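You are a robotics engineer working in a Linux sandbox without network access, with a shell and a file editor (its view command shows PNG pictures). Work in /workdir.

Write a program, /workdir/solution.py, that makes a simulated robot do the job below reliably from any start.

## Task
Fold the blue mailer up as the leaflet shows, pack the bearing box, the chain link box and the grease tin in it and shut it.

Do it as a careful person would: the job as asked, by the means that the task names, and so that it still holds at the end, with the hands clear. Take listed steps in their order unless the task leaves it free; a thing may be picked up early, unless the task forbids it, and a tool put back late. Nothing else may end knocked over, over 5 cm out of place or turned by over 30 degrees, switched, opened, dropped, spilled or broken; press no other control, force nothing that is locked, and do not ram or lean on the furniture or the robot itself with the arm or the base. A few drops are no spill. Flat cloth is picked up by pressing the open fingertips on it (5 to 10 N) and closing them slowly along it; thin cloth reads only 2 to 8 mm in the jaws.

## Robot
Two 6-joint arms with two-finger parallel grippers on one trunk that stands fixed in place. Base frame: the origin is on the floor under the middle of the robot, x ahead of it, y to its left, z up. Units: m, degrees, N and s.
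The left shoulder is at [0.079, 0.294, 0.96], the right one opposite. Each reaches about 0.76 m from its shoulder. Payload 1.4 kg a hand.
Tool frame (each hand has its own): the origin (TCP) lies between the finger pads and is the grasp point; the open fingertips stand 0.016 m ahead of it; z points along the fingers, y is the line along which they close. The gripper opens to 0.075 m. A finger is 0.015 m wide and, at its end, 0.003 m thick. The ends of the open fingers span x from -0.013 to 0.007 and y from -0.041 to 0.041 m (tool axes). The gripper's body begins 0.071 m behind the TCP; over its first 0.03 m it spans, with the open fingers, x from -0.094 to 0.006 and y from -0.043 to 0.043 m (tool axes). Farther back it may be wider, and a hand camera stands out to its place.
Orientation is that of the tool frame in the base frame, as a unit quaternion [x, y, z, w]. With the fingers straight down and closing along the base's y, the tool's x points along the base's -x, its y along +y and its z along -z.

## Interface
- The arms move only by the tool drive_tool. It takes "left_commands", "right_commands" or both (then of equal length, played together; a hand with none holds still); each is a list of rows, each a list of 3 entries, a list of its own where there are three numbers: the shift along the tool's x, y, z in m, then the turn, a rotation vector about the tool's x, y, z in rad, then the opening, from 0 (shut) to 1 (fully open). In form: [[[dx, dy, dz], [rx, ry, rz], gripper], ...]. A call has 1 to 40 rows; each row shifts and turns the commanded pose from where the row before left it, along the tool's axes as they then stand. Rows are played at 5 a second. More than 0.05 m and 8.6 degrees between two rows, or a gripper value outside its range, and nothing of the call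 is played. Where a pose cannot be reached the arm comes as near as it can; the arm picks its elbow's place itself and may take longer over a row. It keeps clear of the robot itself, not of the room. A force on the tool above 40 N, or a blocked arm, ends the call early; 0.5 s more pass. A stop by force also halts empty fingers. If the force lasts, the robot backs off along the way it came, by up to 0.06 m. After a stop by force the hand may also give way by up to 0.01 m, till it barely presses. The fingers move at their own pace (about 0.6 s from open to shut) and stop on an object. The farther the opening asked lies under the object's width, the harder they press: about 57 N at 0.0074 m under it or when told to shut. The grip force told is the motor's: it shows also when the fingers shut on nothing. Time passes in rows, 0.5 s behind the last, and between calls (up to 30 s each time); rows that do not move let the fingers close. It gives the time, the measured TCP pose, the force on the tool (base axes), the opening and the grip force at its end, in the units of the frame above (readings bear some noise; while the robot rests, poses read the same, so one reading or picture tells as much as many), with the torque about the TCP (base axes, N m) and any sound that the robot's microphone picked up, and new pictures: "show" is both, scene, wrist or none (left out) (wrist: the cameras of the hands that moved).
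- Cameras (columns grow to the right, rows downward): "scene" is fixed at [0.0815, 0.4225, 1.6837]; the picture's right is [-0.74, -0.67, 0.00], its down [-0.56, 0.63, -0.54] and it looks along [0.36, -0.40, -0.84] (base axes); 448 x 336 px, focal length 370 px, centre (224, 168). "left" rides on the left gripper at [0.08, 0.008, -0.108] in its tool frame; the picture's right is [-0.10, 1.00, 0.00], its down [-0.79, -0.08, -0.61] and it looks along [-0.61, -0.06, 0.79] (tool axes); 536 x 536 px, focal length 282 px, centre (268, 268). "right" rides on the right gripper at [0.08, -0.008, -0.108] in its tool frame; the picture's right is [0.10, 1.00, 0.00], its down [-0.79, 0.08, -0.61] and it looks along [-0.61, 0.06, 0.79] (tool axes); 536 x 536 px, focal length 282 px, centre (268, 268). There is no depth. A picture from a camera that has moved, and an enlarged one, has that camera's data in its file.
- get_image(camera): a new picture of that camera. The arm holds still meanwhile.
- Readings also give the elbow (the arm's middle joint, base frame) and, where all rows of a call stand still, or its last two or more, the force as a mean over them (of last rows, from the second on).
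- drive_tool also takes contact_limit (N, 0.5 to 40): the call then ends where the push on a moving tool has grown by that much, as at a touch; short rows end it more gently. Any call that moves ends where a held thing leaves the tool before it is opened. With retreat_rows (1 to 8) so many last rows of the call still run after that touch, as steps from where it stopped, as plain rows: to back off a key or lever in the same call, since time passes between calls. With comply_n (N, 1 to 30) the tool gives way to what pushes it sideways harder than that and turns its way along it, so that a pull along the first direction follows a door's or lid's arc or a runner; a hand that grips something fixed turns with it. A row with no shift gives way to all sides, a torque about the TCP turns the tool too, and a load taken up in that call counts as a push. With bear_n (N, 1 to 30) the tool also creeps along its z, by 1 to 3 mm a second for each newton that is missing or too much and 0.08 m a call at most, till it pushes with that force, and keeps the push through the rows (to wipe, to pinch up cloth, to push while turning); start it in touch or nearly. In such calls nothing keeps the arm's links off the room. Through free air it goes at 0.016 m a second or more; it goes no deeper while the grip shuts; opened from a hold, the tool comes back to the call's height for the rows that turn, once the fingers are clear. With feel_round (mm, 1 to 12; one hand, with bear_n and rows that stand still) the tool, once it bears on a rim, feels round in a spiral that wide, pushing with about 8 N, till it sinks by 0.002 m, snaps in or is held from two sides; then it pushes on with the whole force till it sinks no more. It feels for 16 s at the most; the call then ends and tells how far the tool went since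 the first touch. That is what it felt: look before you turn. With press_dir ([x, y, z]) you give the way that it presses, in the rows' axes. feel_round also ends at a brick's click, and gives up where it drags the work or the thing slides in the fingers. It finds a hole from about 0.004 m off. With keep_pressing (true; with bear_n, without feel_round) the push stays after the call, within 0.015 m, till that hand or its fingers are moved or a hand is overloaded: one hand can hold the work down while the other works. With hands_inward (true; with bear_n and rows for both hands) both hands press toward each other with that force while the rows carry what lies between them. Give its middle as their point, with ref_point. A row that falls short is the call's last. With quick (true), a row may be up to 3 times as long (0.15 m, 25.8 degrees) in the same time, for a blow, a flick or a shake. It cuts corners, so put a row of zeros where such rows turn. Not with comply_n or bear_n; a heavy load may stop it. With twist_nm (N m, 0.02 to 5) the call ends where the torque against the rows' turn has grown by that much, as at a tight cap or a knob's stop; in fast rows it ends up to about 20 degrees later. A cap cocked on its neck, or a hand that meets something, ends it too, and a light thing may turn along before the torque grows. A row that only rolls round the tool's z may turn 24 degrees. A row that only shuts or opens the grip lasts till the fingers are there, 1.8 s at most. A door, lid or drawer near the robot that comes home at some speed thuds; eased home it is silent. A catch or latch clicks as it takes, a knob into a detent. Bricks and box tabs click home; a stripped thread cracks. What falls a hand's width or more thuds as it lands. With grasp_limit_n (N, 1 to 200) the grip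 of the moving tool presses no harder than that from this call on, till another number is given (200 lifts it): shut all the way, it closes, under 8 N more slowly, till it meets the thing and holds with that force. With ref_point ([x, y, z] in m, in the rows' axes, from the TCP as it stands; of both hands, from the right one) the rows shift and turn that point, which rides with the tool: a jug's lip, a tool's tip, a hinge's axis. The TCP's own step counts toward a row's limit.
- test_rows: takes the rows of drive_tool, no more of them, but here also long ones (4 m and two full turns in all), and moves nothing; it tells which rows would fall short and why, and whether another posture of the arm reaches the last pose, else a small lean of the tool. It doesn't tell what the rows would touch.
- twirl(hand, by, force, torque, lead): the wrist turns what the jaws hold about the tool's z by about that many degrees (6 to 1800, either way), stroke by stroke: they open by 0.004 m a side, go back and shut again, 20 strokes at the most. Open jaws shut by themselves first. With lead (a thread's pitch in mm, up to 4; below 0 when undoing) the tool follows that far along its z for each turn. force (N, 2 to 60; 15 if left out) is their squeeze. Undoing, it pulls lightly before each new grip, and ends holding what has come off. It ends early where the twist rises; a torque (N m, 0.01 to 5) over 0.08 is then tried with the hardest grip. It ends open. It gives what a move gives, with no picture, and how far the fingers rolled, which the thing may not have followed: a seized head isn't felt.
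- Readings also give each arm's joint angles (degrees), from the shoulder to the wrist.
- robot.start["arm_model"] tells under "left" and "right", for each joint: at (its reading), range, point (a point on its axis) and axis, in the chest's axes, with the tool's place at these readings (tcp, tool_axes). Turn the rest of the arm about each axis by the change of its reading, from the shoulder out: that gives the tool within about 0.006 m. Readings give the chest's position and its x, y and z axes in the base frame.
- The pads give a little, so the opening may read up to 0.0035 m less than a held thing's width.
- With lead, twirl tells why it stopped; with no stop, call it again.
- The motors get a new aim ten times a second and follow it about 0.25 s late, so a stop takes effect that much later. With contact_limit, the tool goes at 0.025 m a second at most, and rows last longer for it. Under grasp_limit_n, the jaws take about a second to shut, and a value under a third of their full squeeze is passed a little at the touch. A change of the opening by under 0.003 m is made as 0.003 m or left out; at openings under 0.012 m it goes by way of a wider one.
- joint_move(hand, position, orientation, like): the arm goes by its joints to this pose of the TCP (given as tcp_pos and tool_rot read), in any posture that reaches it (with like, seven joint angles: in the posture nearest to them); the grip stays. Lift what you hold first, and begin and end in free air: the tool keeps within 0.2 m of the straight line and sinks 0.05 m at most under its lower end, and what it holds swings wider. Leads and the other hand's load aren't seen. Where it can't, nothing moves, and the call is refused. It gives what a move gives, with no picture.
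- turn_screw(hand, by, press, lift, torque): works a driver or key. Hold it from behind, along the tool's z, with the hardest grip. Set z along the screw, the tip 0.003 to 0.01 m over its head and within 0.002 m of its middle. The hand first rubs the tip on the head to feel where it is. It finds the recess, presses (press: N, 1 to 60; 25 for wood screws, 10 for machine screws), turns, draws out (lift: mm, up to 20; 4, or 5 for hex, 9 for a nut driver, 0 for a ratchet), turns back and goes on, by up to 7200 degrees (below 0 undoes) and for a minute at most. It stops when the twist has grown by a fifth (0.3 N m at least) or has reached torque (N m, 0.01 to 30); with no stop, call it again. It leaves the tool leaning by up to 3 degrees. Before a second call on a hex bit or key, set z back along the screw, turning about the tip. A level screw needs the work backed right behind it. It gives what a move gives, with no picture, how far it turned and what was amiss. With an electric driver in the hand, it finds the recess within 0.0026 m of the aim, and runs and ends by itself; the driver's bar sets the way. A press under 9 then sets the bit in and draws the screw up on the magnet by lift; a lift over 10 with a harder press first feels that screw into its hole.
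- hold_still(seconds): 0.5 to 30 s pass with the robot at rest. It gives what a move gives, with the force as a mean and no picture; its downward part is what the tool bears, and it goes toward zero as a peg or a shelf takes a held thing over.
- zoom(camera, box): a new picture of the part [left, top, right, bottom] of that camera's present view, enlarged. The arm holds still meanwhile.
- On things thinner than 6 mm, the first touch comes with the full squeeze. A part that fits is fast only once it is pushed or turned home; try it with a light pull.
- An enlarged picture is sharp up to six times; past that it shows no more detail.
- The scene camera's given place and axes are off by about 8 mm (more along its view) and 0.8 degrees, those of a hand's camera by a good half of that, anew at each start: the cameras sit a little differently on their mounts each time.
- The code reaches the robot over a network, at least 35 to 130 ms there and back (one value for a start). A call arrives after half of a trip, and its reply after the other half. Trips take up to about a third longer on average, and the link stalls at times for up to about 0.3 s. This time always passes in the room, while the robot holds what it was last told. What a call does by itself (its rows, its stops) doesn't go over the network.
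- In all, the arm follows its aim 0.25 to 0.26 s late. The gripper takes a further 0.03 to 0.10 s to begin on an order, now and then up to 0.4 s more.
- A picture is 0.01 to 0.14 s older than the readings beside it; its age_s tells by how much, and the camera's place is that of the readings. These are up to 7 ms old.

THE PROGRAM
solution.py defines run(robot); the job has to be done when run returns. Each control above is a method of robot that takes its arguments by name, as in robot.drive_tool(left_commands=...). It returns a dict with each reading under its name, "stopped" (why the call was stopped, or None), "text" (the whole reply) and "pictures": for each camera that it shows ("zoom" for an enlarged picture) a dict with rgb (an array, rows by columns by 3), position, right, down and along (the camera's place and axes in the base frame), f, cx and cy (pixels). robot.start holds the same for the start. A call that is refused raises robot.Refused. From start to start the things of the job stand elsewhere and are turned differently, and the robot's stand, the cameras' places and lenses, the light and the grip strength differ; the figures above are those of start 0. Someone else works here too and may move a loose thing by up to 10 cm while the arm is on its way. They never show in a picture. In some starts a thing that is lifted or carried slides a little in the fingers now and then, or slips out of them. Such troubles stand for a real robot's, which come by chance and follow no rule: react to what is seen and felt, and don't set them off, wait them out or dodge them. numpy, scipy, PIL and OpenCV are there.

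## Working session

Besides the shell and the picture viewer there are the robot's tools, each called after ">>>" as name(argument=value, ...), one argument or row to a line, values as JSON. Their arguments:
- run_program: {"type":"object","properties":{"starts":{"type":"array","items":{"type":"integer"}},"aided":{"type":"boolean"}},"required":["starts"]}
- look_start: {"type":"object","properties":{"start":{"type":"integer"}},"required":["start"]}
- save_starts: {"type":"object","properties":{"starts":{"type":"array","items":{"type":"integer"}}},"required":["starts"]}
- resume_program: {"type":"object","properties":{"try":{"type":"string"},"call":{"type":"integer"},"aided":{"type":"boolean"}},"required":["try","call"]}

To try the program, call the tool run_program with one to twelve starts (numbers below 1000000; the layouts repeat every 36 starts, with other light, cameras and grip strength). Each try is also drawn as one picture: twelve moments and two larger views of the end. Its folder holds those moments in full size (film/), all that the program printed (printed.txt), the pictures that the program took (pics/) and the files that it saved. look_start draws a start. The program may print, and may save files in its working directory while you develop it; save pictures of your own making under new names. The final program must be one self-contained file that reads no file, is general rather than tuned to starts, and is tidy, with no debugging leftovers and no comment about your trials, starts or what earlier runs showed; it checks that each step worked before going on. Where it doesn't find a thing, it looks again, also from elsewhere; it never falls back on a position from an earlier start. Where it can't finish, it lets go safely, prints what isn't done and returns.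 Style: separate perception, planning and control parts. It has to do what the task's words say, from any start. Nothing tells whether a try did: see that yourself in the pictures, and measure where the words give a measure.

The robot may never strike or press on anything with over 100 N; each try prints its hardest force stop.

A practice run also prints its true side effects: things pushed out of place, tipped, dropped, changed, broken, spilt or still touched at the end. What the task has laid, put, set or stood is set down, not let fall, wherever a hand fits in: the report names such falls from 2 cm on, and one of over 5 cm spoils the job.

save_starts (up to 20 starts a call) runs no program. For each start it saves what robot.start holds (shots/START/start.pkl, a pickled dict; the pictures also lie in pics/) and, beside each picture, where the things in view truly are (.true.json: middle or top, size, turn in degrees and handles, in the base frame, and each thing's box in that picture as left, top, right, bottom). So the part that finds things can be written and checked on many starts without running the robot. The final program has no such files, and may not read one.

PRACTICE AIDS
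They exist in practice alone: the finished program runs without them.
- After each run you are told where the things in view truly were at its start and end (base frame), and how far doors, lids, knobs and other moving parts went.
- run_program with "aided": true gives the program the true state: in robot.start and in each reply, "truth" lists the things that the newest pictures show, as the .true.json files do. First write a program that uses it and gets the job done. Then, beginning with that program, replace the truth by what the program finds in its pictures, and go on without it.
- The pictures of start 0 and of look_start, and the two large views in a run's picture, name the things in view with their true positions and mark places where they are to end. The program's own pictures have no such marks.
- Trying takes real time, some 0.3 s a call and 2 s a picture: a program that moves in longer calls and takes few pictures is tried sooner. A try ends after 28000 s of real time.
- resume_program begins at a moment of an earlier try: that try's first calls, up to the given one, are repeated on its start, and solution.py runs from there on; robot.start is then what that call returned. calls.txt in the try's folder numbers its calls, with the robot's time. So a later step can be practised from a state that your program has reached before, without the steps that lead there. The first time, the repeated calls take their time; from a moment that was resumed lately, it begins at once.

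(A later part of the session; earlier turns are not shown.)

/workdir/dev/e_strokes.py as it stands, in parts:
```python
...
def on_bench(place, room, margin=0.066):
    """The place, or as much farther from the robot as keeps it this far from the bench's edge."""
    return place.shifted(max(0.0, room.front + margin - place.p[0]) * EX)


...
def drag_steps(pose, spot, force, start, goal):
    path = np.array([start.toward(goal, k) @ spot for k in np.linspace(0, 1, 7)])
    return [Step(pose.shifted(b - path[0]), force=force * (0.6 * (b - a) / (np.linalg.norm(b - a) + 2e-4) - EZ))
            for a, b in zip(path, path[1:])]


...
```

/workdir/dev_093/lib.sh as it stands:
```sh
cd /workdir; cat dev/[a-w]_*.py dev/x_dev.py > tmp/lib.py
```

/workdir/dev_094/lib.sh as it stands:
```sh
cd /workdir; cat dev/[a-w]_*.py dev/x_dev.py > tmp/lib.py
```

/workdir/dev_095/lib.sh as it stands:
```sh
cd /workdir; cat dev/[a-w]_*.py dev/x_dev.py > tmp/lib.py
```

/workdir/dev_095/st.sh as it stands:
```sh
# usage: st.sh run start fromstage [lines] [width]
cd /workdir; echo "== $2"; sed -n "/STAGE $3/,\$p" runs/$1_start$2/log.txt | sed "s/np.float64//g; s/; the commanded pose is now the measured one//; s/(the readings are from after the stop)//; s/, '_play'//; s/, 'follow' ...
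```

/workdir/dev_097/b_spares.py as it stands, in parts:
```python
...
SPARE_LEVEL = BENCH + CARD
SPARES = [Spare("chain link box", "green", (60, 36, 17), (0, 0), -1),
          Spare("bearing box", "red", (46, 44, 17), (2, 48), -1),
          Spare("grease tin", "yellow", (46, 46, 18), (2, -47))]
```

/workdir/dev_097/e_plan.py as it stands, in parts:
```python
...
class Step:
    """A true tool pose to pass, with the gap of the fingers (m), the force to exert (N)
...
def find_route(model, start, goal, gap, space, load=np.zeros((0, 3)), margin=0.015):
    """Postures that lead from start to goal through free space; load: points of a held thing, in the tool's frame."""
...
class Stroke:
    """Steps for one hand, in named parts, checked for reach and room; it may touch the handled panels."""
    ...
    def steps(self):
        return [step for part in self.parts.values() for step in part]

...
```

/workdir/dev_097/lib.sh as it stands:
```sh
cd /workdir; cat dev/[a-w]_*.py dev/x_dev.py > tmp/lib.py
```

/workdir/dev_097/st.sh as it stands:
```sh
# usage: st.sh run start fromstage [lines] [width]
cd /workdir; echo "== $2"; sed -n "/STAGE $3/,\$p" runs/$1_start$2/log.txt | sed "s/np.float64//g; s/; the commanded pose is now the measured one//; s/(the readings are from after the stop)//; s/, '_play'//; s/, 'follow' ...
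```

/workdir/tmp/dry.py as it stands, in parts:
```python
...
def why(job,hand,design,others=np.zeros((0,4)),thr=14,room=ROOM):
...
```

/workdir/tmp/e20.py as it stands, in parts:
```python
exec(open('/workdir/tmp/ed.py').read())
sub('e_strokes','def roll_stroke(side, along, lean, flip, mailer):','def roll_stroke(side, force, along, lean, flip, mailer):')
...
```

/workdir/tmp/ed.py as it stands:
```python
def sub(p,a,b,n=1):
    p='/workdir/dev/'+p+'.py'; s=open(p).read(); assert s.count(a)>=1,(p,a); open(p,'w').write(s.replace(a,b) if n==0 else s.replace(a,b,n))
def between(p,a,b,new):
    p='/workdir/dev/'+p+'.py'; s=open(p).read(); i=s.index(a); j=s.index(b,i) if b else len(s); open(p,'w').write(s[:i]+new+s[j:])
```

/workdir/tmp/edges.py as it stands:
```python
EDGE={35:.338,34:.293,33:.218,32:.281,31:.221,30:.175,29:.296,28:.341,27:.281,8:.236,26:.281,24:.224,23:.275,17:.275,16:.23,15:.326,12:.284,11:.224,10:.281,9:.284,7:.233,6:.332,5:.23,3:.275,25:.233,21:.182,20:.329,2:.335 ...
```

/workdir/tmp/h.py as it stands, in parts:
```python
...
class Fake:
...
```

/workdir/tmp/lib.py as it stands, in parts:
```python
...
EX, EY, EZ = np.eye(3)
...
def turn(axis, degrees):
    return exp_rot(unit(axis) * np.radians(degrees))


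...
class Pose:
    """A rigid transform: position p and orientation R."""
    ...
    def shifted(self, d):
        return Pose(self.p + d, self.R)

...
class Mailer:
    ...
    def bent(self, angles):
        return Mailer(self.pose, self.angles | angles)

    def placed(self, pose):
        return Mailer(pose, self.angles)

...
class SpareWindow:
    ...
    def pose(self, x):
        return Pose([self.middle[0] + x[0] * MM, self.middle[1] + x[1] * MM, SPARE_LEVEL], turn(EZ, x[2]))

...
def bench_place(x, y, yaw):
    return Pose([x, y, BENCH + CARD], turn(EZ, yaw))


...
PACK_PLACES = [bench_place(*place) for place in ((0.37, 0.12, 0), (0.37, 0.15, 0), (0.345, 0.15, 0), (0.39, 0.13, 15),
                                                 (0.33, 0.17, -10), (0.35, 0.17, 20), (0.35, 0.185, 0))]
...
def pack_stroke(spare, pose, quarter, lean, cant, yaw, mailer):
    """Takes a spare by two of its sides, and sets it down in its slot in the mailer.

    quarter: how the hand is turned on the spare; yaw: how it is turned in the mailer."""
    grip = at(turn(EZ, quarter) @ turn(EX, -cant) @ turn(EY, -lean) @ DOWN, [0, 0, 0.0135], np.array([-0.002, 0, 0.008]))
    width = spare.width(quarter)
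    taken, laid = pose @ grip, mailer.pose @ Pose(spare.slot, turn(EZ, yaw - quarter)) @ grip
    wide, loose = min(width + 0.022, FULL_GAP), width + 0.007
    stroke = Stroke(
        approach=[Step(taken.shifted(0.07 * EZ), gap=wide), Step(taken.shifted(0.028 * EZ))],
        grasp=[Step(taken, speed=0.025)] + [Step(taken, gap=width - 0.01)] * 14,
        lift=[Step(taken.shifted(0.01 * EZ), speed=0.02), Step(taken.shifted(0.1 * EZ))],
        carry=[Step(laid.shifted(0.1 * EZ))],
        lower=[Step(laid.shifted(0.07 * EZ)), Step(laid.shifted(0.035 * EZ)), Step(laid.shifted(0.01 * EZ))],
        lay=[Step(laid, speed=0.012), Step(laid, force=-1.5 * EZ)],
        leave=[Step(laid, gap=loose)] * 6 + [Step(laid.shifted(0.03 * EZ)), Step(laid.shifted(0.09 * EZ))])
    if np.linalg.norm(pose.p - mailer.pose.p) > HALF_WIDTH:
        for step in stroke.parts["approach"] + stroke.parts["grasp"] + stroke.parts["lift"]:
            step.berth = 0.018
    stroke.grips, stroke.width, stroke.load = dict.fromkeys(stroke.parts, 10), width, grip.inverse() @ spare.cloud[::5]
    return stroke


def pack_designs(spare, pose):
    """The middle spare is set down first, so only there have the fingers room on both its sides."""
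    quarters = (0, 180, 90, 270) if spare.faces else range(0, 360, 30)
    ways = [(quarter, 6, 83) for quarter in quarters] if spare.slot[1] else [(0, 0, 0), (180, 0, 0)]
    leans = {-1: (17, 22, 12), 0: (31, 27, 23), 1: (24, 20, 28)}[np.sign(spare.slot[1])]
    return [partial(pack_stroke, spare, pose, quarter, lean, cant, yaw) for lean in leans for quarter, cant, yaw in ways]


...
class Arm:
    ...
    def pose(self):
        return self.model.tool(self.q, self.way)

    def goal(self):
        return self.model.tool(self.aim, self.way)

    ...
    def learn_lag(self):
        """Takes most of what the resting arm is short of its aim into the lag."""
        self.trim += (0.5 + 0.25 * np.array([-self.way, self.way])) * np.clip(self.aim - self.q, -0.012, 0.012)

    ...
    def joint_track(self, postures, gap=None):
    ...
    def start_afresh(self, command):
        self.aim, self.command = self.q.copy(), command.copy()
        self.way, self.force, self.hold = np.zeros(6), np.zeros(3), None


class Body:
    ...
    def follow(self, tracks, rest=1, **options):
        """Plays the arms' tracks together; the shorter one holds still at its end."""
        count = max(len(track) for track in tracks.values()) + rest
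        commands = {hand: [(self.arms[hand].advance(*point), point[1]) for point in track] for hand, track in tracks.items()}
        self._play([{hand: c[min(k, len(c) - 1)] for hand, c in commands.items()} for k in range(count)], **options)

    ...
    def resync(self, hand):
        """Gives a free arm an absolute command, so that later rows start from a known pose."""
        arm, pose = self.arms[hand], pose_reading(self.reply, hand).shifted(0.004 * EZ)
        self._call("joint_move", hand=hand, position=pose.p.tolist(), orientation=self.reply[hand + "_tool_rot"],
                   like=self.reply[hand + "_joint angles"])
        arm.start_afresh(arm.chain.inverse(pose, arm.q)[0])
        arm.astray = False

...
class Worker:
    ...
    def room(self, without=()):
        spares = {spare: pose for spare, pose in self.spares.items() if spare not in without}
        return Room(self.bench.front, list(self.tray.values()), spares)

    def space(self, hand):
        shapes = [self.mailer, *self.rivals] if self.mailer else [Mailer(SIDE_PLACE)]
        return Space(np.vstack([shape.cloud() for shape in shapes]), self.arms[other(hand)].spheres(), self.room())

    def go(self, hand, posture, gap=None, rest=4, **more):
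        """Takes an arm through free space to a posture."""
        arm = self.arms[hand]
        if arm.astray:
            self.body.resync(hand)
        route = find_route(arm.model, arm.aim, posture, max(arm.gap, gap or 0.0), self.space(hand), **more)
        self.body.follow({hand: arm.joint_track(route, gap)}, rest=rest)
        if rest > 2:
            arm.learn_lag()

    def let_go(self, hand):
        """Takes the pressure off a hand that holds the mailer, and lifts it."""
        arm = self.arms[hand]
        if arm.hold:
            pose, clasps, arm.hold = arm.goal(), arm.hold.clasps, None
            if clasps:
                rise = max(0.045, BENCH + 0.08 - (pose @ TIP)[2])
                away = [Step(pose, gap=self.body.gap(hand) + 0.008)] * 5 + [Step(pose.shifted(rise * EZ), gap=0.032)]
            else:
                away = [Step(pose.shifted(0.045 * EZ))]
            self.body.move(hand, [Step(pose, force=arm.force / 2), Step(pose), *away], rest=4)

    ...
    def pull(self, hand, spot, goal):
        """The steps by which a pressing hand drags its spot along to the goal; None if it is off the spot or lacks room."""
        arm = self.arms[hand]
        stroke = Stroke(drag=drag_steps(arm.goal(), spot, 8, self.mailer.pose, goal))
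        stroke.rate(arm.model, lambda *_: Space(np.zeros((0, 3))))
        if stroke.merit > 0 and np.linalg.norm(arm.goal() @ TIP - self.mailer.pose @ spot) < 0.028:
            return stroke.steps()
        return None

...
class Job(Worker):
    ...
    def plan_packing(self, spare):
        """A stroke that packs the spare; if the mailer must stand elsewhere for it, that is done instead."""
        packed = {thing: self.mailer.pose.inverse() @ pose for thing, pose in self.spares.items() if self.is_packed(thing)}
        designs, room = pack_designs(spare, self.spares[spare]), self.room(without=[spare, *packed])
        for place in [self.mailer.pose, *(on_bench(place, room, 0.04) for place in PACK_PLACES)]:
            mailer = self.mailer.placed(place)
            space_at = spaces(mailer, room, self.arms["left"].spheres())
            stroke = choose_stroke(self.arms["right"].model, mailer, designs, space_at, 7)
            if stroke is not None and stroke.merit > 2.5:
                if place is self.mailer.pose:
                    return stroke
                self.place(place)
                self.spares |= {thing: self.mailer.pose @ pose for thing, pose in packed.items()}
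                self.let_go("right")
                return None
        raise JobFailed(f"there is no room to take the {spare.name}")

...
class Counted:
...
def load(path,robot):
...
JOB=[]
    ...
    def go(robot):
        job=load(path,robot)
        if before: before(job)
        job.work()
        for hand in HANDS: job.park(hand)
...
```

```bash
cd /workdir; grep -h -B3 "^FAIL" runs/097_start{75,77,82}/log.txt | grep -v "see#" | cut -c1-250; sed -n 1,140p dev/e_plan.py
```

```text
FAIL right hand out of reach, approached as far as the arm can: row 6 (row 6: the arm would meet the robot's body; short by 0.004 m and 3.0 degrees) ['attempt', 'close_side', 'observe', 'go', 'follow', '_play']
--
plan L lift ear_front_left ear_front_left 0.005 0.052 0 111 (40, 6)..[75 0] 0 -1 m17 
plan R press right [-0.016 -0.185 0  ] (15, 0, 0) m22 
drag [0.435 0.248] -5 press right [ 0  -0.185 0  ] (15, 0, 0) m15 press left [0  0.185 0  ] (15, -25, 45) m16
FAIL right hand out of reach, approached as far as the arm can: row 5 (row 5: the arm would meet the other arm; short by 0.007 m and 0.0 degrees) ['drag', 'let_go', 'move', 'follow', '_play']
--
plan R push ear_front_right -0.012 0.044 166 0.03 0.004 z[ 0.3 0.6 -0.7] z[-0.1 0.8 -0.6] m9 
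plan L press left [0  0.19 0 ] (0, 0, 0) m29 
FAIL right hand out of reach, approached as far as the arm can: row 22 (row 22: the arm would meet the robot's body; short by 0.005 m and 3.0 degrees) ['fold_ear', 'perform', 'begin', 'prepare', 'go', 'follow', '_play']
--
plan R pack bearing box 270 28 6 83 m2 
plan R NONE pack_stroke 
plan R NONE pack_stroke 
FAIL there is no room to take the bearing box ['work', 'attempt', 'pack_all', 'pack', 'plan_packing']
# =============================================================================
# Planning: free space
# =============================================================================

class Step:
    """A true tool pose to pass, with the gap of the fingers (m), the force to exert (N)
    and the bends that the mailer should then have.

    foot: the x from which on the bench has to bear it; berth: how much further than usual it keeps off the card."""

    def __init__(self, pose, gap=None, force=(0, 0, 0), speed=None, bends=None):
        self.pose, self.gap, self.force = pose, gap, np.array(force, float)
        self.speed, self.bends, self.fits, self.foot, self.berth = speed, bends, True, np.inf, 0.0


def _hand_spheres():
    """Spheres that fill the shut hand (x, y, z, radius), and how each moves with the gap."""
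    spheres = []
    for height, thick, width in ((2, 3, 12), (8, 4, 18), (15, 5, 24), (24, 6.5, 32),
                                 (35, 10, 42), (49, 14, 56), (66, 21, 84)):
        for x in np.linspace(6 - thick / 2, 6 - width + thick / 2, int(np.ceil(width / max(thick, 7)))):
            spheres += [(x, side * thick / 2, 16 - height, thick / 2, side / 2) for side in (1, -1)]
    spheres += [(x, y, -88, 19, 0) for x in (-77, -44, -11) for y in (-28, 0, 28)]
    spheres += [(-44, 0, -122, 34, 0), (-44, 0, -160, 34, 0),
                (88, 0, -116, 20, 0), (55, 0, -128, 10, 0), (20, 0, -138, 12, 0)]
    spheres = np.array(spheres, float)
    return spheres[:, :4] * MM, spheres[:, 4]


HAND_SPHERES, HAND_SLIDE = _hand_spheres()
FINGER_END = np.count_nonzero(HAND_SPHERES[:, 2] > -0.012)


def arm_spheres(model, q, gap):
    """Spheres round the hand and the arm, from the fingertips to the elbow."""
    return _spheres(*model.forward(q), gap)


def _spheres(tool, joints, gap):
    hand = tool @ (HAND_SPHERES[:, :3] + np.outer(HAND_SLIDE * gap, EY))
    _, shoulder, elbow, wrist, knuckle, _ = joints
    links = [np.r_[knuckle, 0.052], np.r_[(knuckle + wrist) / 2, 0.05], np.r_[(shoulder + elbow) / 2, 0.045]]
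    links += [np.r_[wrist + (elbow - wrist) * k, 0.054] for k in (0, 0.25, 0.5, 0.75, 1)]
    return np.vstack([np.c_[hand, HAND_SPHERES[:, 3]], links])


def outside(*excess):
    return np.linalg.norm(np.maximum(excess, 0), axis=0)


def body_clearance(chain, q, gap):
    """How far this command keeps off those that the robot refuses: near its shelf, shoulder or upper arm."""
    tool, joints, _ = chain.forward(q)
    spheres = _spheres(tool, joints, gap)[:len(HAND_SPHERES) + 2]
    centres, radii = spheres[:, :3], np.maximum(spheres[:, 3], 0.02 * (np.arange(len(spheres)) > FINGER_END))
    shelf = outside(centres[:, 0] - 0.16, centres[:, 2] - 0.85)
    shoulder = outside(np.linalg.norm(centres[:, :2] - joints[0, :2], axis=1), centres[:, 2] - 0.93) - 0.045
    upper = joints[2] - joints[1]
    nearest = joints[1] + np.outer(np.clip((centres - joints[1]) @ upper / (upper @ upper), 0, 1), upper)
    return (np.min([shelf, shoulder, np.linalg.norm(centres - nearest, axis=1) - 0.042], 0) - radii).min() - 0.008


class Room:
    """The bench, the walls, a door frame on the left, and on the right the tray, the leaflet behind it and the rack beside it.

    front: the x of the bench's front edge; tray: where the spares were first seen, which tells how far off the leaflet and the rack must be;
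    spares: the poses of those that are in the way."""

    def __init__(self, front=0.0, tray=(), spares=None):
        self.front, self.clutter, self.leaflet, self.rack, self.things = front, 0.025, 0.49, -0.41, None
        if len(tray) == len(SPARES):
            self.clutter, self.leaflet = 0.004, max(0.49, max(x for x, _, _ in tray) + 0.055)
            self.rack = min(self.rack, min(y for _, y, _ in tray) - 0.14)
        if spares:
            self.things = cKDTree(np.vstack([pose @ spare.cloud for spare, pose in spares.items()]))

    def clearance(self, spheres):
        x, y, z, radius = spheres.T
        tray = outside(y, z - BENCH - self.clutter)
        if self.things:
            tray = np.minimum(tray, self.things.query(spheres[:, :3])[0] - 0.004)
        leaflet = outside(y - 0.07, 0.85 * (self.leaflet - x) + 0.52 * (z - BENCH), z - 1.02)
        rack = outside(y - self.rack, 0.36 - x)
        door = outside(x - 0.28, 0.6 - y)
        return np.min([z - BENCH, 0.72 - x, 0.64 - y, y + 0.58, tray, leaflet, rack, door], 0) - radius


ROOM = Room()


def sphere_distances(ours, theirs):
    if len(theirs) == 0:
        return np.full(len(ours), np.inf)
    between = np.linalg.norm(ours[:, None, :3] - theirs[:, :3], axis=2)
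    return (between - theirs[:, 3]).min(1) - ours[:, 3]


class Space:
    """What an arm has to keep clear of: the room, card, and the other arm's spheres."""

    ARM_MARGIN = 0.018

    def __init__(self, cloud, other=NO_SPHERES, room=ROOM):
        self.tree, self.other, self.room = cKDTree(cloud), other, room

    def clearance(self, spheres, touching=False, berth=0.0):
        """The least distance to anything; when touching, the fingers' ends may meet card and bench."""
        card = self.tree.query(spheres[:, :3], distance_upper_bound=0.1)[0] - CARD / 2 - spheres[:, 3]
        room = self.room.clearance(spheres)
        if touching:
            card[:FINGER_END] = np.inf
            room[:FINGER_END] = 3 * room[:FINGER_END] + 0.012
        return min(card.min() - berth, room.min(), self.arm_clearance(spheres))

    def arm_clearance(self, spheres):
        return sphere_distances(spheres, self.other).min() - self.ARM_MARGIN


def find_posture(model, pose, near=None):
    """Joint angles for a true tool pose, or None."""
    bearing = np.radians(heading(pose.p - model.chain.points[0])) * np.sign(model.chain.axes[0, 2])
    seeds = [np.r_[bearing, np.radians([35, 90, 55, 90, roll])] for roll in (-60, 60)]
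    for seed in seeds if near is None else [near]:
        q, miss = model.solve(pose, seed)
        if miss < 5e-4 and body_clearance(model.chain, q, 0.03) > 0:
            return q
    return None


def posture_for(model, pose):
    q = find_posture(model, pose)
    if q is None:
        raise JobFailed(f"the arm cannot reach {np.round(pose.p, 3)}")
    return q


def joint_margin(model, q):
    """Degrees to the nearest joint limit."""
    return np.degrees(min((q - model.chain.limits[:, 0]).min(), (model.chain.limits[:, 1] - q).min()))
```

```bash
cd /workdir; cat > tmp/e21.py <<'EOF'
exec(open('/workdir/tmp/ed.py').read())
between('g_job','    def go(self, hand','    def let_go','''    def go(self, hand, posture, gap=None, rest=4, **more):
        """Takes an arm through free space to a posture; if it comes to rest well off it, its command is set anew."""
        arm = self.arms[hand]
        for again in (False, True):
            if arm.astray or again:
                self.body.resync(hand)
            route = find_route(arm.model, arm.aim, posture, max(arm.gap, gap or 0.0), self.space(hand), **more)
            self.body.follow({hand: arm.joint_track(route, gap)}, rest=rest)
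            if rest < 3 or np.abs(arm.aim - arm.q).max() < np.radians(2):
                break
        if rest > 2:
            arm.learn_lag()

''')
sub('f_ctl','self.way, self.force, self.hold = np.zeros(6), np.zeros(3), None','self.way, self.force, self.trim, self.hold = np.zeros(6), np.zeros(3), np.zeros((2, 6)), None')
sub('g_job','''        stroke = Stroke(drag=drag_steps(arm.goal(), spot, 8, self.mailer.pose, goal))
        stroke.rate''','''        steps = drag_steps(arm.goal(), spot, 8, self.mailer.pose, goal)
        stroke = Stroke(drag=steps, leave=[Step(steps[-1].pose.shifted(0.045 * EZ))])
        stroke.rate''')
sub('g_job','            return stroke.steps()\n        return None','            return steps\n        return None')
EOF
python3 tmp/e21.py; sed -n '/^def drag_steps/,/^def press_holds/p' dev/e_strokes.py; sed -n '/^class Stroke/,$p' dev/e_plan.py; cat tmp/p1.py; sh dev/st.sh 097 82 s11 40 130 | grep -v "see#"
```

```text
def drag_steps(pose, spot, force, start, goal):
    path = np.array([start.toward(goal, k) @ spot for k in np.linspace(0, 1, 7)])
    return [Step(pose.shifted(b - path[0]), force=force * (0.6 * (b - a) / (np.linalg.norm(b - a) + 2e-4) - EZ))
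            for a, b in zip(path, path[1:])]


def floor_spots(side):
    return [(x, y * side) for y in (25, 40, 55) for x in (0, -8)]


def drag_spots(side, mailer):
    """Flat parts of the mailer, in mm, on which the hand of this side may press to slide it."""
    if any(mailer.angles[name] > 10 for name in curled(side, 0, 0)):
        return floor_spots(side)[::-1]
    if mailer.angles["back"] < 20:
        return [(x, y * side) for x, y in ((20, 125), (0, 125), (40, 125), (0, 70))]
    return [(x, y * side) for x, y in ((0, 185), (20, 185), (38, 185), (30, 150))]


def press_stroke(hand, spot, attitude, mailer, force, gap=0.0, push=None, goal=None):
    """The fingertips press on a flat part of the mailer, to bear a push or to drag it to a goal."""
    point = mailer.pose @ spot
    R = leaning(hand, point, *attitude)
    down = at(R, point, leading_corner(R))
    parts = {"approach": [Step(down.shifted(0.05 * EZ), gap=gap), Step(down.shifted(0.008 * EZ))],
             "press": [Step(down, speed=0.02), Step(down, force=-force / 2 * EZ), Step(down, force=-force * EZ)]}
    if push is not None:
        parts["brace"] = [Step(down, force=bracing(push, -force))]
    if goal is not None:
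        parts["drag"] = drag_steps(down, spot, force, mailer.pose, goal)
    parts["approach"][0].foot = min(point[0], ((goal or mailer.pose) @ spot)[0]) - gap / 2 * abs(R[0, 1]) - 0.028
    return Stroke(**parts)


def press_designs(hand, spots, gap=0.0, **more):
    """With a gap, both fingertips have to touch, so the hand is not rolled."""
    attitudes = [(lean, swing, 0) for lean in (0, 15, 28, 40, 50) for swing in (0, -25, 25, -50, 50, -80, 80)]
    if not gap:
        attitudes += [(lean, swing, roll) for lean, swing, _ in attitudes if lean for roll in (-45, 45, -90, 90)]
    attitudes.sort(key=lambda a: a[0] + abs(a[1]) / 4 + abs(a[1] + a[2]) / 6)
    return [partial(press_stroke, hand, np.r_[spot, 0] * MM, attitude, gap=gap, **more)
            for spot in spots for attitude in attitudes]


def press_holds(hand, spots):
class Stroke:
    """Steps for one hand, in named parts, checked for reach and room; it may touch the handled panels."""

    def __init__(self, handled=(), **parts):
        self.handled, self.parts, self.grips, self.clasps, self.design = handled, parts, {}, False, None
        self.postures, self.spheres, self.merit = [], [], -np.inf

    def steps(self):
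        return [step for part in self.parts.values() for step in part]

    def rate(self, model, space_at, to_beat=-np.inf):
        """The merit is the least of all margins, in mm of room or degrees of joint range."""
        q, gap, bends, merit = None, 0.0, {}, np.inf
        for step in self.steps():
            gap, bends = gap if step.gap is None else step.gap, step.bends or bends
            space = space_at(bends, self.handled)
            q = find_posture(model, step.pose, q) if step.fits and step.foot > space.room.front else None
            if q is None:
                return
            spheres = arm_spheres(model, q, gap)
            room = space.clearance(spheres, touching=True, berth=step.berth)
            self.postures.append(q)
            self.spheres.append(spheres)
            command = q + model.chain.lead(q, step.force)
            if step.force.any():
                self.spheres.append(arm_spheres(model, command, gap))
                room = min(room, space.arm_clearance(self.spheres[-1]))
            merit = min(merit, room / MM + 6, body_clearance(model.chain, command, gap) / MM,
                        joint_margin(model, q), (np.degrees(q[2]) - 22) / 1.5)
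            if merit <= to_beat:
                return
        self.merit = merit

    def push(self):
        """The strongest level force."""
        return max((step.force for step in self.steps()), key=lambda force: np.linalg.norm(force[:2]))

    def swept(self):
        """Spheres round all the room that the arm takes on its way."""
        spheres = np.vstack(self.spheres)
        return spheres[np.unique(np.round(spheres / 0.004), axis=0, return_index=True)[1]]


def spaces(mailer, room, others=NO_SPHERES):
    """Gives the Space for any bends of this mailer."""
    space = cache(lambda bends, handled: Space(mailer.bent(dict(bends)).cloud(handled), others, room))
    return lambda bends, handled: space(tuple(bends.items()), handled)


def spaces_beside(mailer, room, work):
    """Gives the Space that another hand's stroke, and the card that it moves, leave free."""
    shapes = [mailer.bent(dict(bends)) for bends in {tuple((step.bends or {}).items()) for step in work.steps()}]
    space = cache(lambda handled: Space(np.vstack([shape.cloud(handled) for shape in [mailer, *shapes]]), work.swept(), room))
    return lambda bends, handled: space(handled)


def drawn_up(design, mailer):
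    """A design makes a stroke for a mailer; the stroke keeps its design."""
    stroke = design(mailer)
    stroke.design = design
    return stroke


def choose_stroke(model, mailer, designs, space_at, enough=12.0):
    """Of these ways to do a thing, the first with enough margin, or else the one with the most; None if none works."""
    best = None
    for design in designs:
        stroke = drawn_up(design, mailer)
        stroke.rate(model, space_at, best.merit if best else 0.0)
        if stroke.merit > (best.merit if best else 0.0):
            best = stroke
            if best.merit >= enough:
                break
    return best


def choose_from_groups(model, mailer, groups, space_at, margin=4.0):
    """The best stroke of the first group that has one with this margin, or else of all; None if none works.

    A group is a list of designs, or a function that makes one."""
    strokes = []
    for group in groups:
        stroke = choose_stroke(model, mailer, group(model, mailer, space_at) if callable(group) else group, space_at)
        if stroke and stroke.merit > margin:
            return stroke
        strokes += [stroke] if stroke else []
    return max(strokes, key=lambda stroke: stroke.merit, default=None)


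from dry import *
lib.log=print
for run in ('095_start56','095_start42','095_start64'):
  job,n=pickle.load(open(f'/workdir/runs/{run}/s11.pkl','rb'))
  job.body.robot=Counted(Fake({})); lib.JOB[:]=[job]
  job.mailer=job.mailer.bent({}).placed(bench_place(.37,.12,0))
  for sp,leans in ((SPARES[1],(24,28)),(SPARES[2],(17,22))):
    pose=Pose([.42,-.25,SPARE_LEVEL],turn(EZ,0))
    job.spares={s:job.mailer.pose@Pose(s.slot) for s in SPARES[:SPARES.index(sp)]}; job.tray={s:pose.p for s in SPARES}
    for cant in (4,7,10):
      for lean in leans: why(job,'right',partial(pack_stroke,sp,pose,0,lean,cant,83),room=job.room())
== 82
STAGE s11 pack the spares #407 t1175
slide [0.37 0.12] 0 clasp outer_right 0.01 34 -1 m19
      #409 back=89
      #410 M=[0.365, 0.131, 0.742] 3 t1
  spare#416 ch [ 0.429 -0.153] d[-4. -1.] -1
  spare#416 be [ 0.399 -0.221] d[-4. -1.] -0
  spare#416 gr [ 0.459 -0.095] d[-3. -8.] 0
  spare#418 ch [ 0.429 -0.154] d[-4. -2.] -1
  spare#418 be [ 0.398 -0.221] d[-5. -1.] -1
  spare#418 gr [ 0.459 -0.089] d[-3. -2.] 0
plan R pack chain link box 180 31 0 0 m24 
  spare#421 ch [ 0.43  -0.152] d[-3. -0.] 1
      #423 chain link box=[0.43, -0.154, 0.85]
      #424 chain link box=[0.364, 0.126, 0.847]
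      #427 chain link box=[0.365, 0.129, 0.762]
      #428 chain link box=[0.365, 0.129, 0.752]
  spare#431 ch -
  spare#431 be [ 0.398 -0.221] d[-5. -1.] -1
  spare#431 gr -
plan R NONE pack_stroke 
plan R NONE pack_stroke 
plan R NONE pack_stroke 
plan R NONE pack_stroke 
plan R NONE pack_stroke 
plan R pack bearing box 270 28 6 83 m2 
plan R NONE pack_stroke 
plan R NONE pack_stroke 
FAIL there is no room to take the bearing box [work, attempt, pack_all, pack, plan_packing]
free_hands #431
  spare#439 ch -
  spare#439 be [ 0.399 -0.221] d[-4. -1.] -0
  spare#439 gr -
plan R NONE pack_stroke 
plan R NONE pack_stroke 
plan R NONE pack_stroke 
plan R NONE pack_stroke 
plan R NONE pack_stroke 
```

```bash
cd /workdir; sh dev/lib.sh; sed -n '/^def why/,/^def [a-v]/p' tmp/dry.py | head -30; cat dev/b_spares.py | tail -18; cat > tmp/p3.py <<'EOF'
from dry import *
lib.log=print
job,n=pickle.load(open(f'/workdir/runs/097_start82/s11.pkl','rb'))
job.body.robot=Counted(Fake({})); lib.JOB[:]=[job]
job.mailer=job.mailer.bent({}).placed(bench_place(.37,.12,0))
names={s.name[:2]:s for s in SPARES}; print(list(names), job.bench.front)
P={'ch':(.429,-.154),'be':(.398,-.221),'gr':(.459,-.089)}
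job.spares={names[k]:Pose([*P[k],SPARE_LEVEL],turn(EZ,160)) for k in P}; job.tray={s:p.p for s,p in job.spares.items()}
sp=names['be']; room=job.room(without=[sp,names['ch']])
for q in (0,90,180,270):
  for lean in (20,28): why(job,'right',partial(pack_stroke,sp,job.spares[sp],q,lean,6,83),room=room)
EOF
cd tmp; python3 p3.py
```

```text
def why(job,hand,design,others=np.zeros((0,4)),thr=14,room=ROOM):
    model=job.arms[hand].model; s=design(job.mailer); q=None; gap=0; bends={}; out=[]
    for part,steps in s.parts.items():
      for k,st in enumerate(steps):
        if not st.fits: out.append(f'{part}{k}:unfit')
        q2=find_posture(model,st.pose,q)
        if q2 is None:
            qq,miss=model.solve(st.pose,q if q is not None else np.r_[0,.6,1.5,1,1.5,0]); out.append(f'{part}{k}:IK{np.degrees(qq).round().astype(int).tolist()}'); q=qq; continue
        q=q2; gap=gap if st.gap is None else st.gap; bends=st.bends or bends
        S=arm_spheres(model,q,gap); B=job.mailer.bent(bends); n=len(HAND_SPHERES)
        best=min(((cKDTree(B.panels[nm]@p.cloud).query(S[FINGER_END:,:3])[0]-.0015-S[FINGER_END:,3]).min(),nm,int((cKDTree(B.panels[nm]@p.cloud).query(S[FINGER_END:,:3])[0]-S[FINGER_END:,3]).argmin())+FINGER_END) for nm,p in PANELS.items() if nm not in s.handled)
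        nm=lambda i:str((HAND_SPHERES[i,:3]*1e3).round().astype(int).tolist()).replace(' ','') if i<n else f'link{i-n}'
        rc=room.clearance(S); rc[:FINGER_END]=3*rc[:FINGER_END]+.012
        lim=np.degrees(np.minimum(q-model.chain.limits[:,0],model.chain.limits[:,1]-q)); lim[2]=(np.degrees(q[2])-22)/1.5
        oc=sphere_distances(S,others)-Space.ARM_MARGIN
        c=[(best[0]*1e3+6,best[1]+nm(best[2])),(rc.min()*1e3+6,'room'+nm(rc.argmin())),(lim.min(),f'j{lim.argmin()}'),(body_clearance(model.chain,q+model.chain.lead(q,st.force),gap)*1e3,'body'),(oc.min()*1e3+6,'arm'+nm(oc.argmin()))]
        out+=[f'{part}{k}:{w}={v:.0f}' for v,w in c if v<thr]
    seen=set(); out=[o for o in out if not (o.split(':')[1] in seen or seen.add(o.split(':')[1]))]
    print(show_args(design),'|',' '.join(out))
def upto(k,stage,seed=0,quiet=True):
                   [(turn(EZ, angle) @ EX * half[0])[:2] for angle in range(0, 360, 15)])
        self.corners = np.array([(x, y, z) for x, y in outline for z in (0, self.size[2])])
        self.label = np.array([(x, min(y, (label or 0) * MM), self.size[2]) for x, y in outline])
        grid = np.mgrid[-1:1:9j, -1:1:9j].reshape(2, -1).T
        self.cloud = np.array([np.r_[p * (half[:2] - CARD / 2), z] for p in grid for z in (0.006, self.size[2] - CARD / 2)
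                               if self.faces or p @ p < 1.1])

    def width(self, quarter):
        """Its width between fingers that are turned by this angle from closing along its y."""
        return self.size[int(quarter % 180 == 0)]


SPARE_LEVEL = BENCH + CARD
SPARES = [Spare("chain link box", "green", (60, 36, 17), (0, 0), -1),
          Spare("bearing box", "red", (46, 44, 17), (2, 48), -1),
          Spare("grease tin", "yellow", (46, 46, 18), (2, -47))]


['ch', 'be', 'gr'] 0.28100000000000014
pack bearing box 0 20 6 83 | approach0:IK[10, 30, 100, 66, 74, -127] approach1:IK[10, 35, 103, 58, 74, -127] grasp0:IK[10, 38, 105, 53, 74, -127] lift0:IK[10, 37, 104, 55, 74, -127] lift1:IK[10, 28, 96, 72, 74, -127] carry0:IK[56, 73, 20, 72, 85, -30] lower0:j2=6 lower1:j2=11 lower2:tucklink0=14 lower2:j2=13 lay0:inner_left[-43,7,-33]=11 leave0:inner_left[-43,7,-33]=7 leave6:j2=12 leave7:IK[56, 71, 20, 68, 85, -30]
pack bearing box 0 28 6 83 | approach0:IK[8, 37, 90, 77, 72, -127] approach1:IK[8, 41, 94, 70, 72, -127] grasp0:IK[8, 44, 95, 65, 72, -127] lift0:IK[8, 43, 95, 66, 72, -127] lift1:IK[8, 35, 87, 83, 72, -127] lower2:inner_right[88,0,-116]=13 lay0:top_right[88,0,-116]=3
pack bearing box 90 20 6 83 | approach0:IK[14, 35, 92, 70, 103, 120] approach1:IK[14, 39, 95, 63, 103, 120] grasp0:IK[14, 43, 97, 58, 103, 120] lift0:IK[14, 42, 96, 60, 103, 120] lift1:IK[14, 33, 88, 76, 103, 120] carry0:IK[56, 73, 20, 72, 85, -30] lower0:j2=6 lower1:j2=11 lower2:tucklink0=14 lower2:j2=13 lay0:inner_left[-43,7,-33]=11 leave0:inner_left[-43,7,-33]=7 leave6:j2=12 leave7:IK[56, 71, 20, 68, 85, -30]
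pack bearing box 90 28 6 83 | approach0:IK[17, 40, 85, 78, 108, 120] approach1:IK[17, 44, 89, 71, 108, 120] grasp0:IK[17, 47, 90, 66, 108, 120] lift0:IK[17, 46, 90, 68, 108, 120] lift1:IK[17, 38, 82, 84, 108, 120] lower2:top_right[88,0,-116]=13 lay0:top_right[88,0,-116]=3 leave3:inner_right[88,0,-116]=3
pack bearing box 180 20 6 83 | carry0:IK[56, 73, 20, 72, 85, -30] lower0:j2=6 lower1:j2=11 lower2:inner_left[-43,7,-33]=13 lower2:j2=13 lay0:inner_left[-43,7,-33]=8 leave0:inner_left[-43,7,-33]=7 leave6:j2=12 leave7:IK[56, 71, 20, 68, 85, -30]
pack bearing box 180 28 6 83 | lower2:inner_right[88,0,-116]=13 lay0:top_right[88,0,-116]=3 leave3:inner_right[88,0,-116]=3
pack bearing box 270 20 6 83 | carry0:IK[56, 73, 20, 72, 85, -30] lower0:j2=6 lower1:j2=11 lower2:inner_left[-43,7,-33]=13 lower2:j2=13 lay0:inner_left[-43,7,-33]=8 leave0:inner_left[-43,7,-33]=7 leave6:j2=12 leave7:IK[56, 71, 20, 68, 85, -30]
pack bearing box 270 28 6 83 | lower2:inner_right[88,0,-116]=13 lay0:top_right[88,0,-116]=3
```

```bash
cd /workdir; grep -h "plan R pack" runs/09[57]_start*/log.txt | awk '{print $4, $(NF-3), $NF}' | sort | uniq -c | awk '{printf "%s:%s/%s/%s ", $1,$2,$3,$4}'; echo; cat > tmp/e22.py <<'EOF'
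exec(open('/workdir/tmp/ed.py').read())
sub('e_tpack','''width + 0.007
    stroke = Stroke(''','''width + 0.007

    def over_slot(height):
        """Higher up, the hand leans a little more, so as to stay within reach."""
        return Step(laid.shifted(height * EZ) @ Pose(R=turn(EY, -120 * max(0.0, height - 0.035))))

    stroke = Stroke(''')
sub('e_tpack','carry=[Step(laid.shifted(0.1 * EZ))],','carry=[over_slot(0.1)],')
sub('e_tpack','lower=[Step(laid.shifted(0.07 * EZ)), Step(laid.shifted(0.035 * EZ)), Step(laid.shifted(0.01 * EZ))],','lower=[over_slot(height) for height in (0.07, 0.035, 0.01)],')
sub('e_tpack','[Step(laid.shifted(0.03 * EZ)), Step(laid.shifted(0.09 * EZ))])','[over_slot(0.035), over_slot(0.09)])')
sub('e_tpack','1: (24, 20, 28)}','1: (22, 19, 25, 28)}')
EOF
python3 tmp/e22.py; sh dev/lib.sh; cd tmp; sed -i 's/for q in (0,90,180,270)/for q in (180,)/; s/for lean in (20,28)/for lean in (19,22,25)/; s/bench_place(.37,.12,0)/bench_place(.365,.131,3)/' p3.py; python3 p3.py; cat p2.py
```

```text
6:bearing/24/m10 1:bearing/24/m11 3:bearing/24/m12 1:bearing/24/m4 1:bearing/24/m8 4:bearing/24/m9 1:bearing/28/m0 4:bearing/28/m1 3:bearing/28/m2 4:bearing/28/m3 1:bearing/28/m4 1:chain/31/m11 1:chain/31/m14 2:chain/31/m22 10:chain/31/m23 5:chain/31/m24 2:grease/17/m10 2:grease/17/m8 1:grease/17/m9 1:grease/22/m1 4:grease/22/m3 4:grease/22/m4 1:grease/22/m5 3:grease/22/m6 2:grease/22/m7 3:grease/22/m8 
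['ch', 'be', 'gr'] 0.28100000000000014
pack bearing box 180 19 6 83 | lower0:j2=12 lower1:IK[58, 74, 28, 60, 85, -32] lower2:inner_left[-43,7,-33]=12 lower2:j2=7 lay0:inner_left[-43,7,-33]=7 lay0:j2=8 leave0:inner_left[-43,7,-33]=6
pack bearing box 180 22 6 83 | lower1:j2=13 lower2:tucklink0=14 lay0:inner_left[-43,7,-33]=10 leave0:inner_left[-43,7,-33]=9
pack bearing box 180 25 6 83 | lay0:inner_right[88,0,-116]=11 leave0:front[-5,10,-50]=10
from dry import *
from edges import EDGE
lib.log=lambda *a:None
runs=['095_start56','095_start42','095_start64','095_start38','094_start32','095_start51']
for k in map(int,sys.argv[1:]):
  job,n=pickle.load(open(f'/workdir/runs/{runs[k%6]}/s11.pkl','rb'))
  job.body.robot=Counted(Fake({})); lib.JOB[:]=[job]; job.bench=Room(EDGE[k]); job.arms['left'].aim=job.arms['left'].command=PARKED['left']
  st,T=start_of(k)
  if not all(s.name in T for s in SPARES): print(k,'unknown'); continue
  job.spares={s:Pose([*T[s.name]['centre'][:2],SPARE_LEVEL],turn(EZ,T[s.name]['yaw'])) for s in SPARES}; job.tray={s:p.p for s,p in job.spares.items()}
  job.mailer=job.mailer.bent({}).placed(on_bench(PACK_PLACES[0],job.bench,.04)); out=[]; t=time.time()
  def place(p): job.mailer=job.mailer.placed(p); out.append('->%.3f %.3f %.0f'%(*p.p[:2],heading(p.R[:,0])))
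  job.place=place; job.let_go=lambda h:None
  for sp in SPARES:
    try:
      s=job.plan_packing(sp) or job.plan_packing(sp); out.append('%s m%.0f'%(s.design.args[2:4],s.merit))
    except JobFailed: out.append('FAIL %s %s'%(sp.name,job.spares[sp].p[:2]))
    job.spares[sp]=job.mailer.pose@Pose(sp.slot)
  print(k,'%.3f'%EDGE[k],*out,'%.0fs'%(time.time()-t),flush=True)
```

```bash
cd /workdir/tmp; (python3 p2.py $(seq 0 17) > p2a.txt 2>&1 &) ; python3 p2.py $(seq 18 35) > p2b.txt 2>&1; sleep 20; cat p2a.txt p2b.txt | cut -c1-120; cat >> p3.py <<'EOF'
sp=names['gr']
for lean in (14,17,19,22): why(job,'right',partial(pack_stroke,sp,job.spares[sp],180,lean,6,83),room=job.room(without=list(names.values())))
EOF
python3 p3.py | tail -4
```

```text
0 0.280 (0, 31) m23 (90, 22) m9 (0, 17) m10 0s
1 0.230 (0, 31) m23 (0, 22) m9 (0, 17) m10 0s
2 0.335 (0, 31) m23 (0, 22) m9 (300, 17) m9 0s
3 0.275 (180, 31) m23 (180, 22) m9 (30, 17) m9 0s
4 0.190 (180, 31) m24 (180, 22) m9 (120, 17) m10 0s
5 0.230 (0, 31) m11 (0, 22) m9 (0, 17) m9 0s
6 0.332 (180, 31) m15 (180, 22) m9 ->0.372 0.150 0 (150, 17) m7 1s
7 0.233 (0, 31) m23 ->0.370 0.150 0 (90, 25) m9 (0, 17) m10 1s
8 0.236 (180, 31) m23 (180, 22) m9 ->0.370 0.150 0 (240, 22) m9 1s
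9 0.284 (0, 31) m23 (0, 22) m9 (0, 17) m9 0s
10 0.281 (180, 31) m23 (180, 22) m9 (180, 17) m8 0s
11 0.224 (180, 31) m23 (180, 22) m9 (30, 17) m9 0s
12 0.284 (180, 31) m23 (180, 22) m9 (120, 12) m4 0s
13 0.344 (180, 31) m23 (180, 22) m9 (120, 12) m6 1s
14 0.300 (180, 31) m23 (180, 22) m9 (90, 17) m9 0s
15 0.326 (180, 31) m23 (180, 22) m9 (120, 17) m9 0s
16 0.230 (0, 31) m24 (0, 22) m9 (0, 17) m10 0s
17 0.275 (0, 31) m14 (0, 22) m9 (0, 17) m9 0s
18 0.239 (0, 31) m23 (0, 22) m9 (0, 17) m10 0s
19 0.180 (0, 31) m23 (0, 22) m9 (0, 17) m10 0s
20 0.329 (180, 31) m23 (180, 22) m9 (90, 17) m9 0s
21 0.182 (0, 31) m24 (0, 22) m9 (0, 17) m9 0s
22 0.230 (180, 31) m23 (180, 22) m9 (120, 17) m10 0s
23 0.275 (180, 31) m23 (180, 22) m9 (180, 17) m9 0s
24 0.224 (0, 31) m24 (90, 28) m3 (0, 17) m10 0s
25 0.233 (180, 31) m13 (180, 22) m9 ->0.390 0.130 15 (240, 22) m5 2s
26 0.281 (180, 31) m23 (180, 22) m9 (120, 17) m9 0s
27 0.281 (180, 31) m23 (180, 22) m9 (120, 17) m9 0s
28 0.341 (180, 31) m23 (180, 22) m9 (150, 17) m9 0s
29 0.296 (0, 31) m23 (0, 22) m9 (0, 17) m9 0s
30 0.175 (0, 31) m23 (0, 22) m9 (0, 17) m10 0s
31 0.221 (0, 31) m23 (0, 22) m9 (0, 17) m10 0s
32 0.281 (180, 31) m23 (180, 22) m9 (120, 17) m9 0s
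33 0.218 (180, 31) m23 (90, 22) m9 (30, 17) m9 0s
34 0.293 (0, 31) m8 (0, 22) m9 (0, 17) m10 0s
35 0.338 (180, 31) m14 (180, 22) m9 (240, 17) m9 0s
pack grease tin 180 14 6 83 | lower1:tucklink0=8 lower2:tucklink0=7
pack grease tin 180 17 6 83 | lower1:tucklink0=10 lower2:tucklink0=8
pack grease tin 180 19 6 83 | lower1:tucklink0=11 lower2:tucklink0=9
pack grease tin 180 22 6 83 | lower1:tucklink0=12 lower2:tucklink0=10 leave0:front[-5,10,-50]=10
```

```bash
cd /workdir; cat > tmp/e23.py <<'EOF'
exec(open('/workdir/tmp/ed.py').read())
sub('g_kpack','''        for place in [self.mailer.pose, *(on_bench(place, room, 0.04) for place in PACK_PLACES)]:
''','''        for least, place in product((2.5, 0.0), [self.mailer.pose, *(on_bench(place, room, 0.04) for place in PACK_PLACES)]):
''')
sub('g_kpack','stroke.merit > 2.5','stroke.merit > least')
EOF
python3 tmp/e23.py; for d in runs/097_start*; do s=${d##*start}; echo -n "$s:L$(grep -c 'plan L lift outer' $d/log.txt)R$(grep -c 'plan R lift outer' $d/log.txt) "; done; echo; sed -n '/^def lift_stroke/,/^def ears_of/p' dev/e_strokes.py; sh dev/st.sh 097 73 s08 60 120 | grep -v "^plan L" | head -42
```

```text
72:L2R2 73:L2R6 75:L2R2 76:L3R2 77:L3R2 79:L2R1 80:L2R1 81:L2R1 82:L2R2 83:L2R2 84:L3R2 86:L2R2 
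def lift_stroke(root, last, along, length, bow, top, pushes, lean, flip, mailer):
    """Takes a flap up off the bench by friction, the fingers pushing on its edge as they rise; once
    it is steep they get behind it, and go on till its slope is top.

    root, last: its first and last crease; bow: by how much it bends beyond the first; pushes: the push at some slopes."""
    hinge = Swing(mailer, root, along)

    def step(slope, beyond, under, force=0.0, down=0.0, **more):
        R, corner = pusher(-hinge.out, lean, np.interp(slope, (20, 55), (-4, 10 + bow / 2)), flip)
        bowed = min(0.55 * slope, bow)
        bends = {last: bowed / 2, root: slope - bowed}
        point = Swing(mailer.bent(bends), last, along).point(bends[last], length + beyond)
        radial = unit(point - hinge.centre)
        return Step(at(R, point - under * (radial if slope > 90 else EZ), corner),
                    force=-force * radial - down * EZ, bends=bends, **more)

    def pushing(slope):
        under = np.interp(slope, (50, 80), (0.0015, 0.011))
        return step(slope, -0.004, under, np.interp(slope, *zip(*pushes)), speed=0.008 + min(slope, 90) / 1800)

    rest = rest_angle(top - bow)
    back = [step(slope, -0.004, 0.008) for slope in np.linspace(top, rest + bow / 2, 5)[1:]] + [step(rest + bow / 2 - 10, 0.014, 0)]
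    return Stroke(
        handled=tuple(carried_by(root)),
        approach=[step(0, 0.005, -0.04, gap=0.0), step(0, 0.005, -0.006)],
        touch=[step(0, 0.005, 0.002, speed=0.015)] + [step(0, 0.005, 0.0025, down=4)] * 3
        + [step(0, -0.004, 0.0025, 9, down=3, speed=0.01)] * 2 + [step(0, -0.004, 0.0025, 7.5, down=1.5)] * 2,
        work=[step(0, -0.004, 0.0015, 7, speed=0.002)]
        + [pushing(slope) for slope in (*range(3, 43, 3), *range(48, top + 1, 7))],
        leave=back + [Step(back[-1].pose.shifted(0.025 * EZ), bends={last: 0, root: rest})])


def ear_lifts(wall):
    ear, along = sided("ear_" + wall, 1), -0.005 if wall == "back" else 0.005
    return [partial(lift_stroke, ear, ear, along, 0.0525, 0, 111, ((40, 6), (75, 0)), 0, flip) for flip in (-1, 1)]


def curled(side, outer, roll):
    """The bends of a side wall whose inner half is rolled over by this angle."""
    return {sided("outer", side): outer, sided("inner", side): roll / 2}


def side_lifts(side, extra):
    """The push soon fades: a hard one would buckle the side at the wall's top instead of its foot."""
    pushes = (9, 6 + extra), (27, 2.5 + extra), (50, 2.5 + extra), (70, 0)
    return [[partial(lift_stroke, *curled(side, 0, 0), 0.0, 0.0608, 20, 104, pushes, lean, flip) for flip in (-1, 1)]
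            for lean in (0, 10, 18, 26)]


def ears_of(side):
== 73
STAGE s08 raise the right side wall #295 t780
plan R lift outer_right inner_right 0.0 0.061 20 104 (9, 6.0)..[70 0] 0 -1 m10 
      #297 outerL=40
  see#299 [0.376 0.237] -3 s0.92/147 
  see#303 [0.376 0.236] -3 s0.98/127 
  see#310 [0.377 0.237] -3 s0.83/368 ebR=92 outerR=1 innerR=-1 
  see#310 [0.377 0.237] -3 s0.83/368 ebR=92 outerR=0 innerR=-1 
  see#312 [0.376 0.238] -3 s0.77/555 ebR=92 outerR=1 innerR=-0 
  see#312 [0.376 0.238] -3 s0.80/555 ebR=93 outerR=0 innerR=-1 
  see#312 [0.376 0.238] -3 s0.80/555 ebR=92 outerR=0 innerR=-1 
plan R lift outer_right inner_right 0.0 0.061 20 104 (9, 6.5)..[70 0] 0 -1 m11 
  see#315 [0.376 0.237] -3 s0.99/132 
  see#322 [0.377 0.237] -3 s0.82/376 ebR=92 outerR=1 innerR=-1 
  see#322 [0.377 0.237] -3 s0.82/377 ebR=92 outerR=0 innerR=-1 
  see#324 [0.375 0.237] -3 s0.79/575 ebR=92 outerR=1 innerR=-0 
  see#324 [0.375 0.237] -3 s0.79/575 ebR=92 outerR=0 innerR=-0 
  see#324 [0.375 0.237] -3 s0.79/575 ebR=92 outerR=0 innerR=-0 
plan R lift outer_right inner_right 0.0 0.061 20 104 (9, 7.0)..[70 0] 0 -1 m11 
  see#327 [0.375 0.236] -3 s0.99/132 
  see#334 [0.377 0.237] -3 s0.85/365 ebR=92 outerR=1 innerR=-1 
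  see#334 [0.377 0.237] -3 s0.85/366 ebR=92 outerR=0 innerR=-0 
  see#336 [0.375 0.237] -3 s0.87/575 ebR=92 outerR=1 innerR=-0 
  see#336 [0.375 0.237] -3 s0.87/576 ebR=92 outerR=0 innerR=-0 
  see#336 [0.375 0.237] -3 s0.87/576 ebR=92 outerR=0 innerR=-0 
plan R lift outer_right inner_right 0.0 0.061 20 104 (9, 7.5)..[70 0] 0 -1 m11 
  see#339 [0.376 0.236] -3 s0.99/134 
  see#346 [0.377 0.237] -3 s0.84/370 ebR=92 outerR=1 innerR=-1 
  see#346 [0.377 0.237] -3 s0.84/371 ebR=92 outerR=0 innerR=-1 
  see#348 [0.376 0.238] -3 s0.80/550 ebR=92 outerR=1 innerR=-1 
  see#348 [0.376 0.238] -3 s0.81/550 ebR=92 outerR=0 innerR=-1 
  see#348 [0.376 0.238] -3 s0.81/550 ebR=92 outerR=0 innerR=-1 
plan R lift outer_right inner_right 0.0 0.061 20 104 (9, 8.0)..[70 0] 0 -1 m11 
  see#351 [0.376 0.237] -3 s0.99/133 
  see#358 [0.377 0.237] -3 s0.84/347 ebR=92 outerR=2 innerR=-0 
  see#358 [0.378 0.237] -3 s0.84/347 ebR=92 outerR=2 innerR=0 
  see#360 [0.375 0.237] -3 s0.79/508 ebR=92 outerR=2 innerR=0 
  see#360 [0.375 0.237] -3 s0.79/510 ebR=92 outerR=2 innerR=1 
  see#360 [0.375 0.237] -3 s0.79/510 ebR=92 outerR=2 innerR=1 
plan R lift outer_right inner_right 0.0 0.061 20 104 (9, 8.5)..[70 0] 0 -1 m11 
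  see#363 [0.376 0.237] -3 s0.98/127 
      #366 innerR=13 outerR=40 topR=18
```

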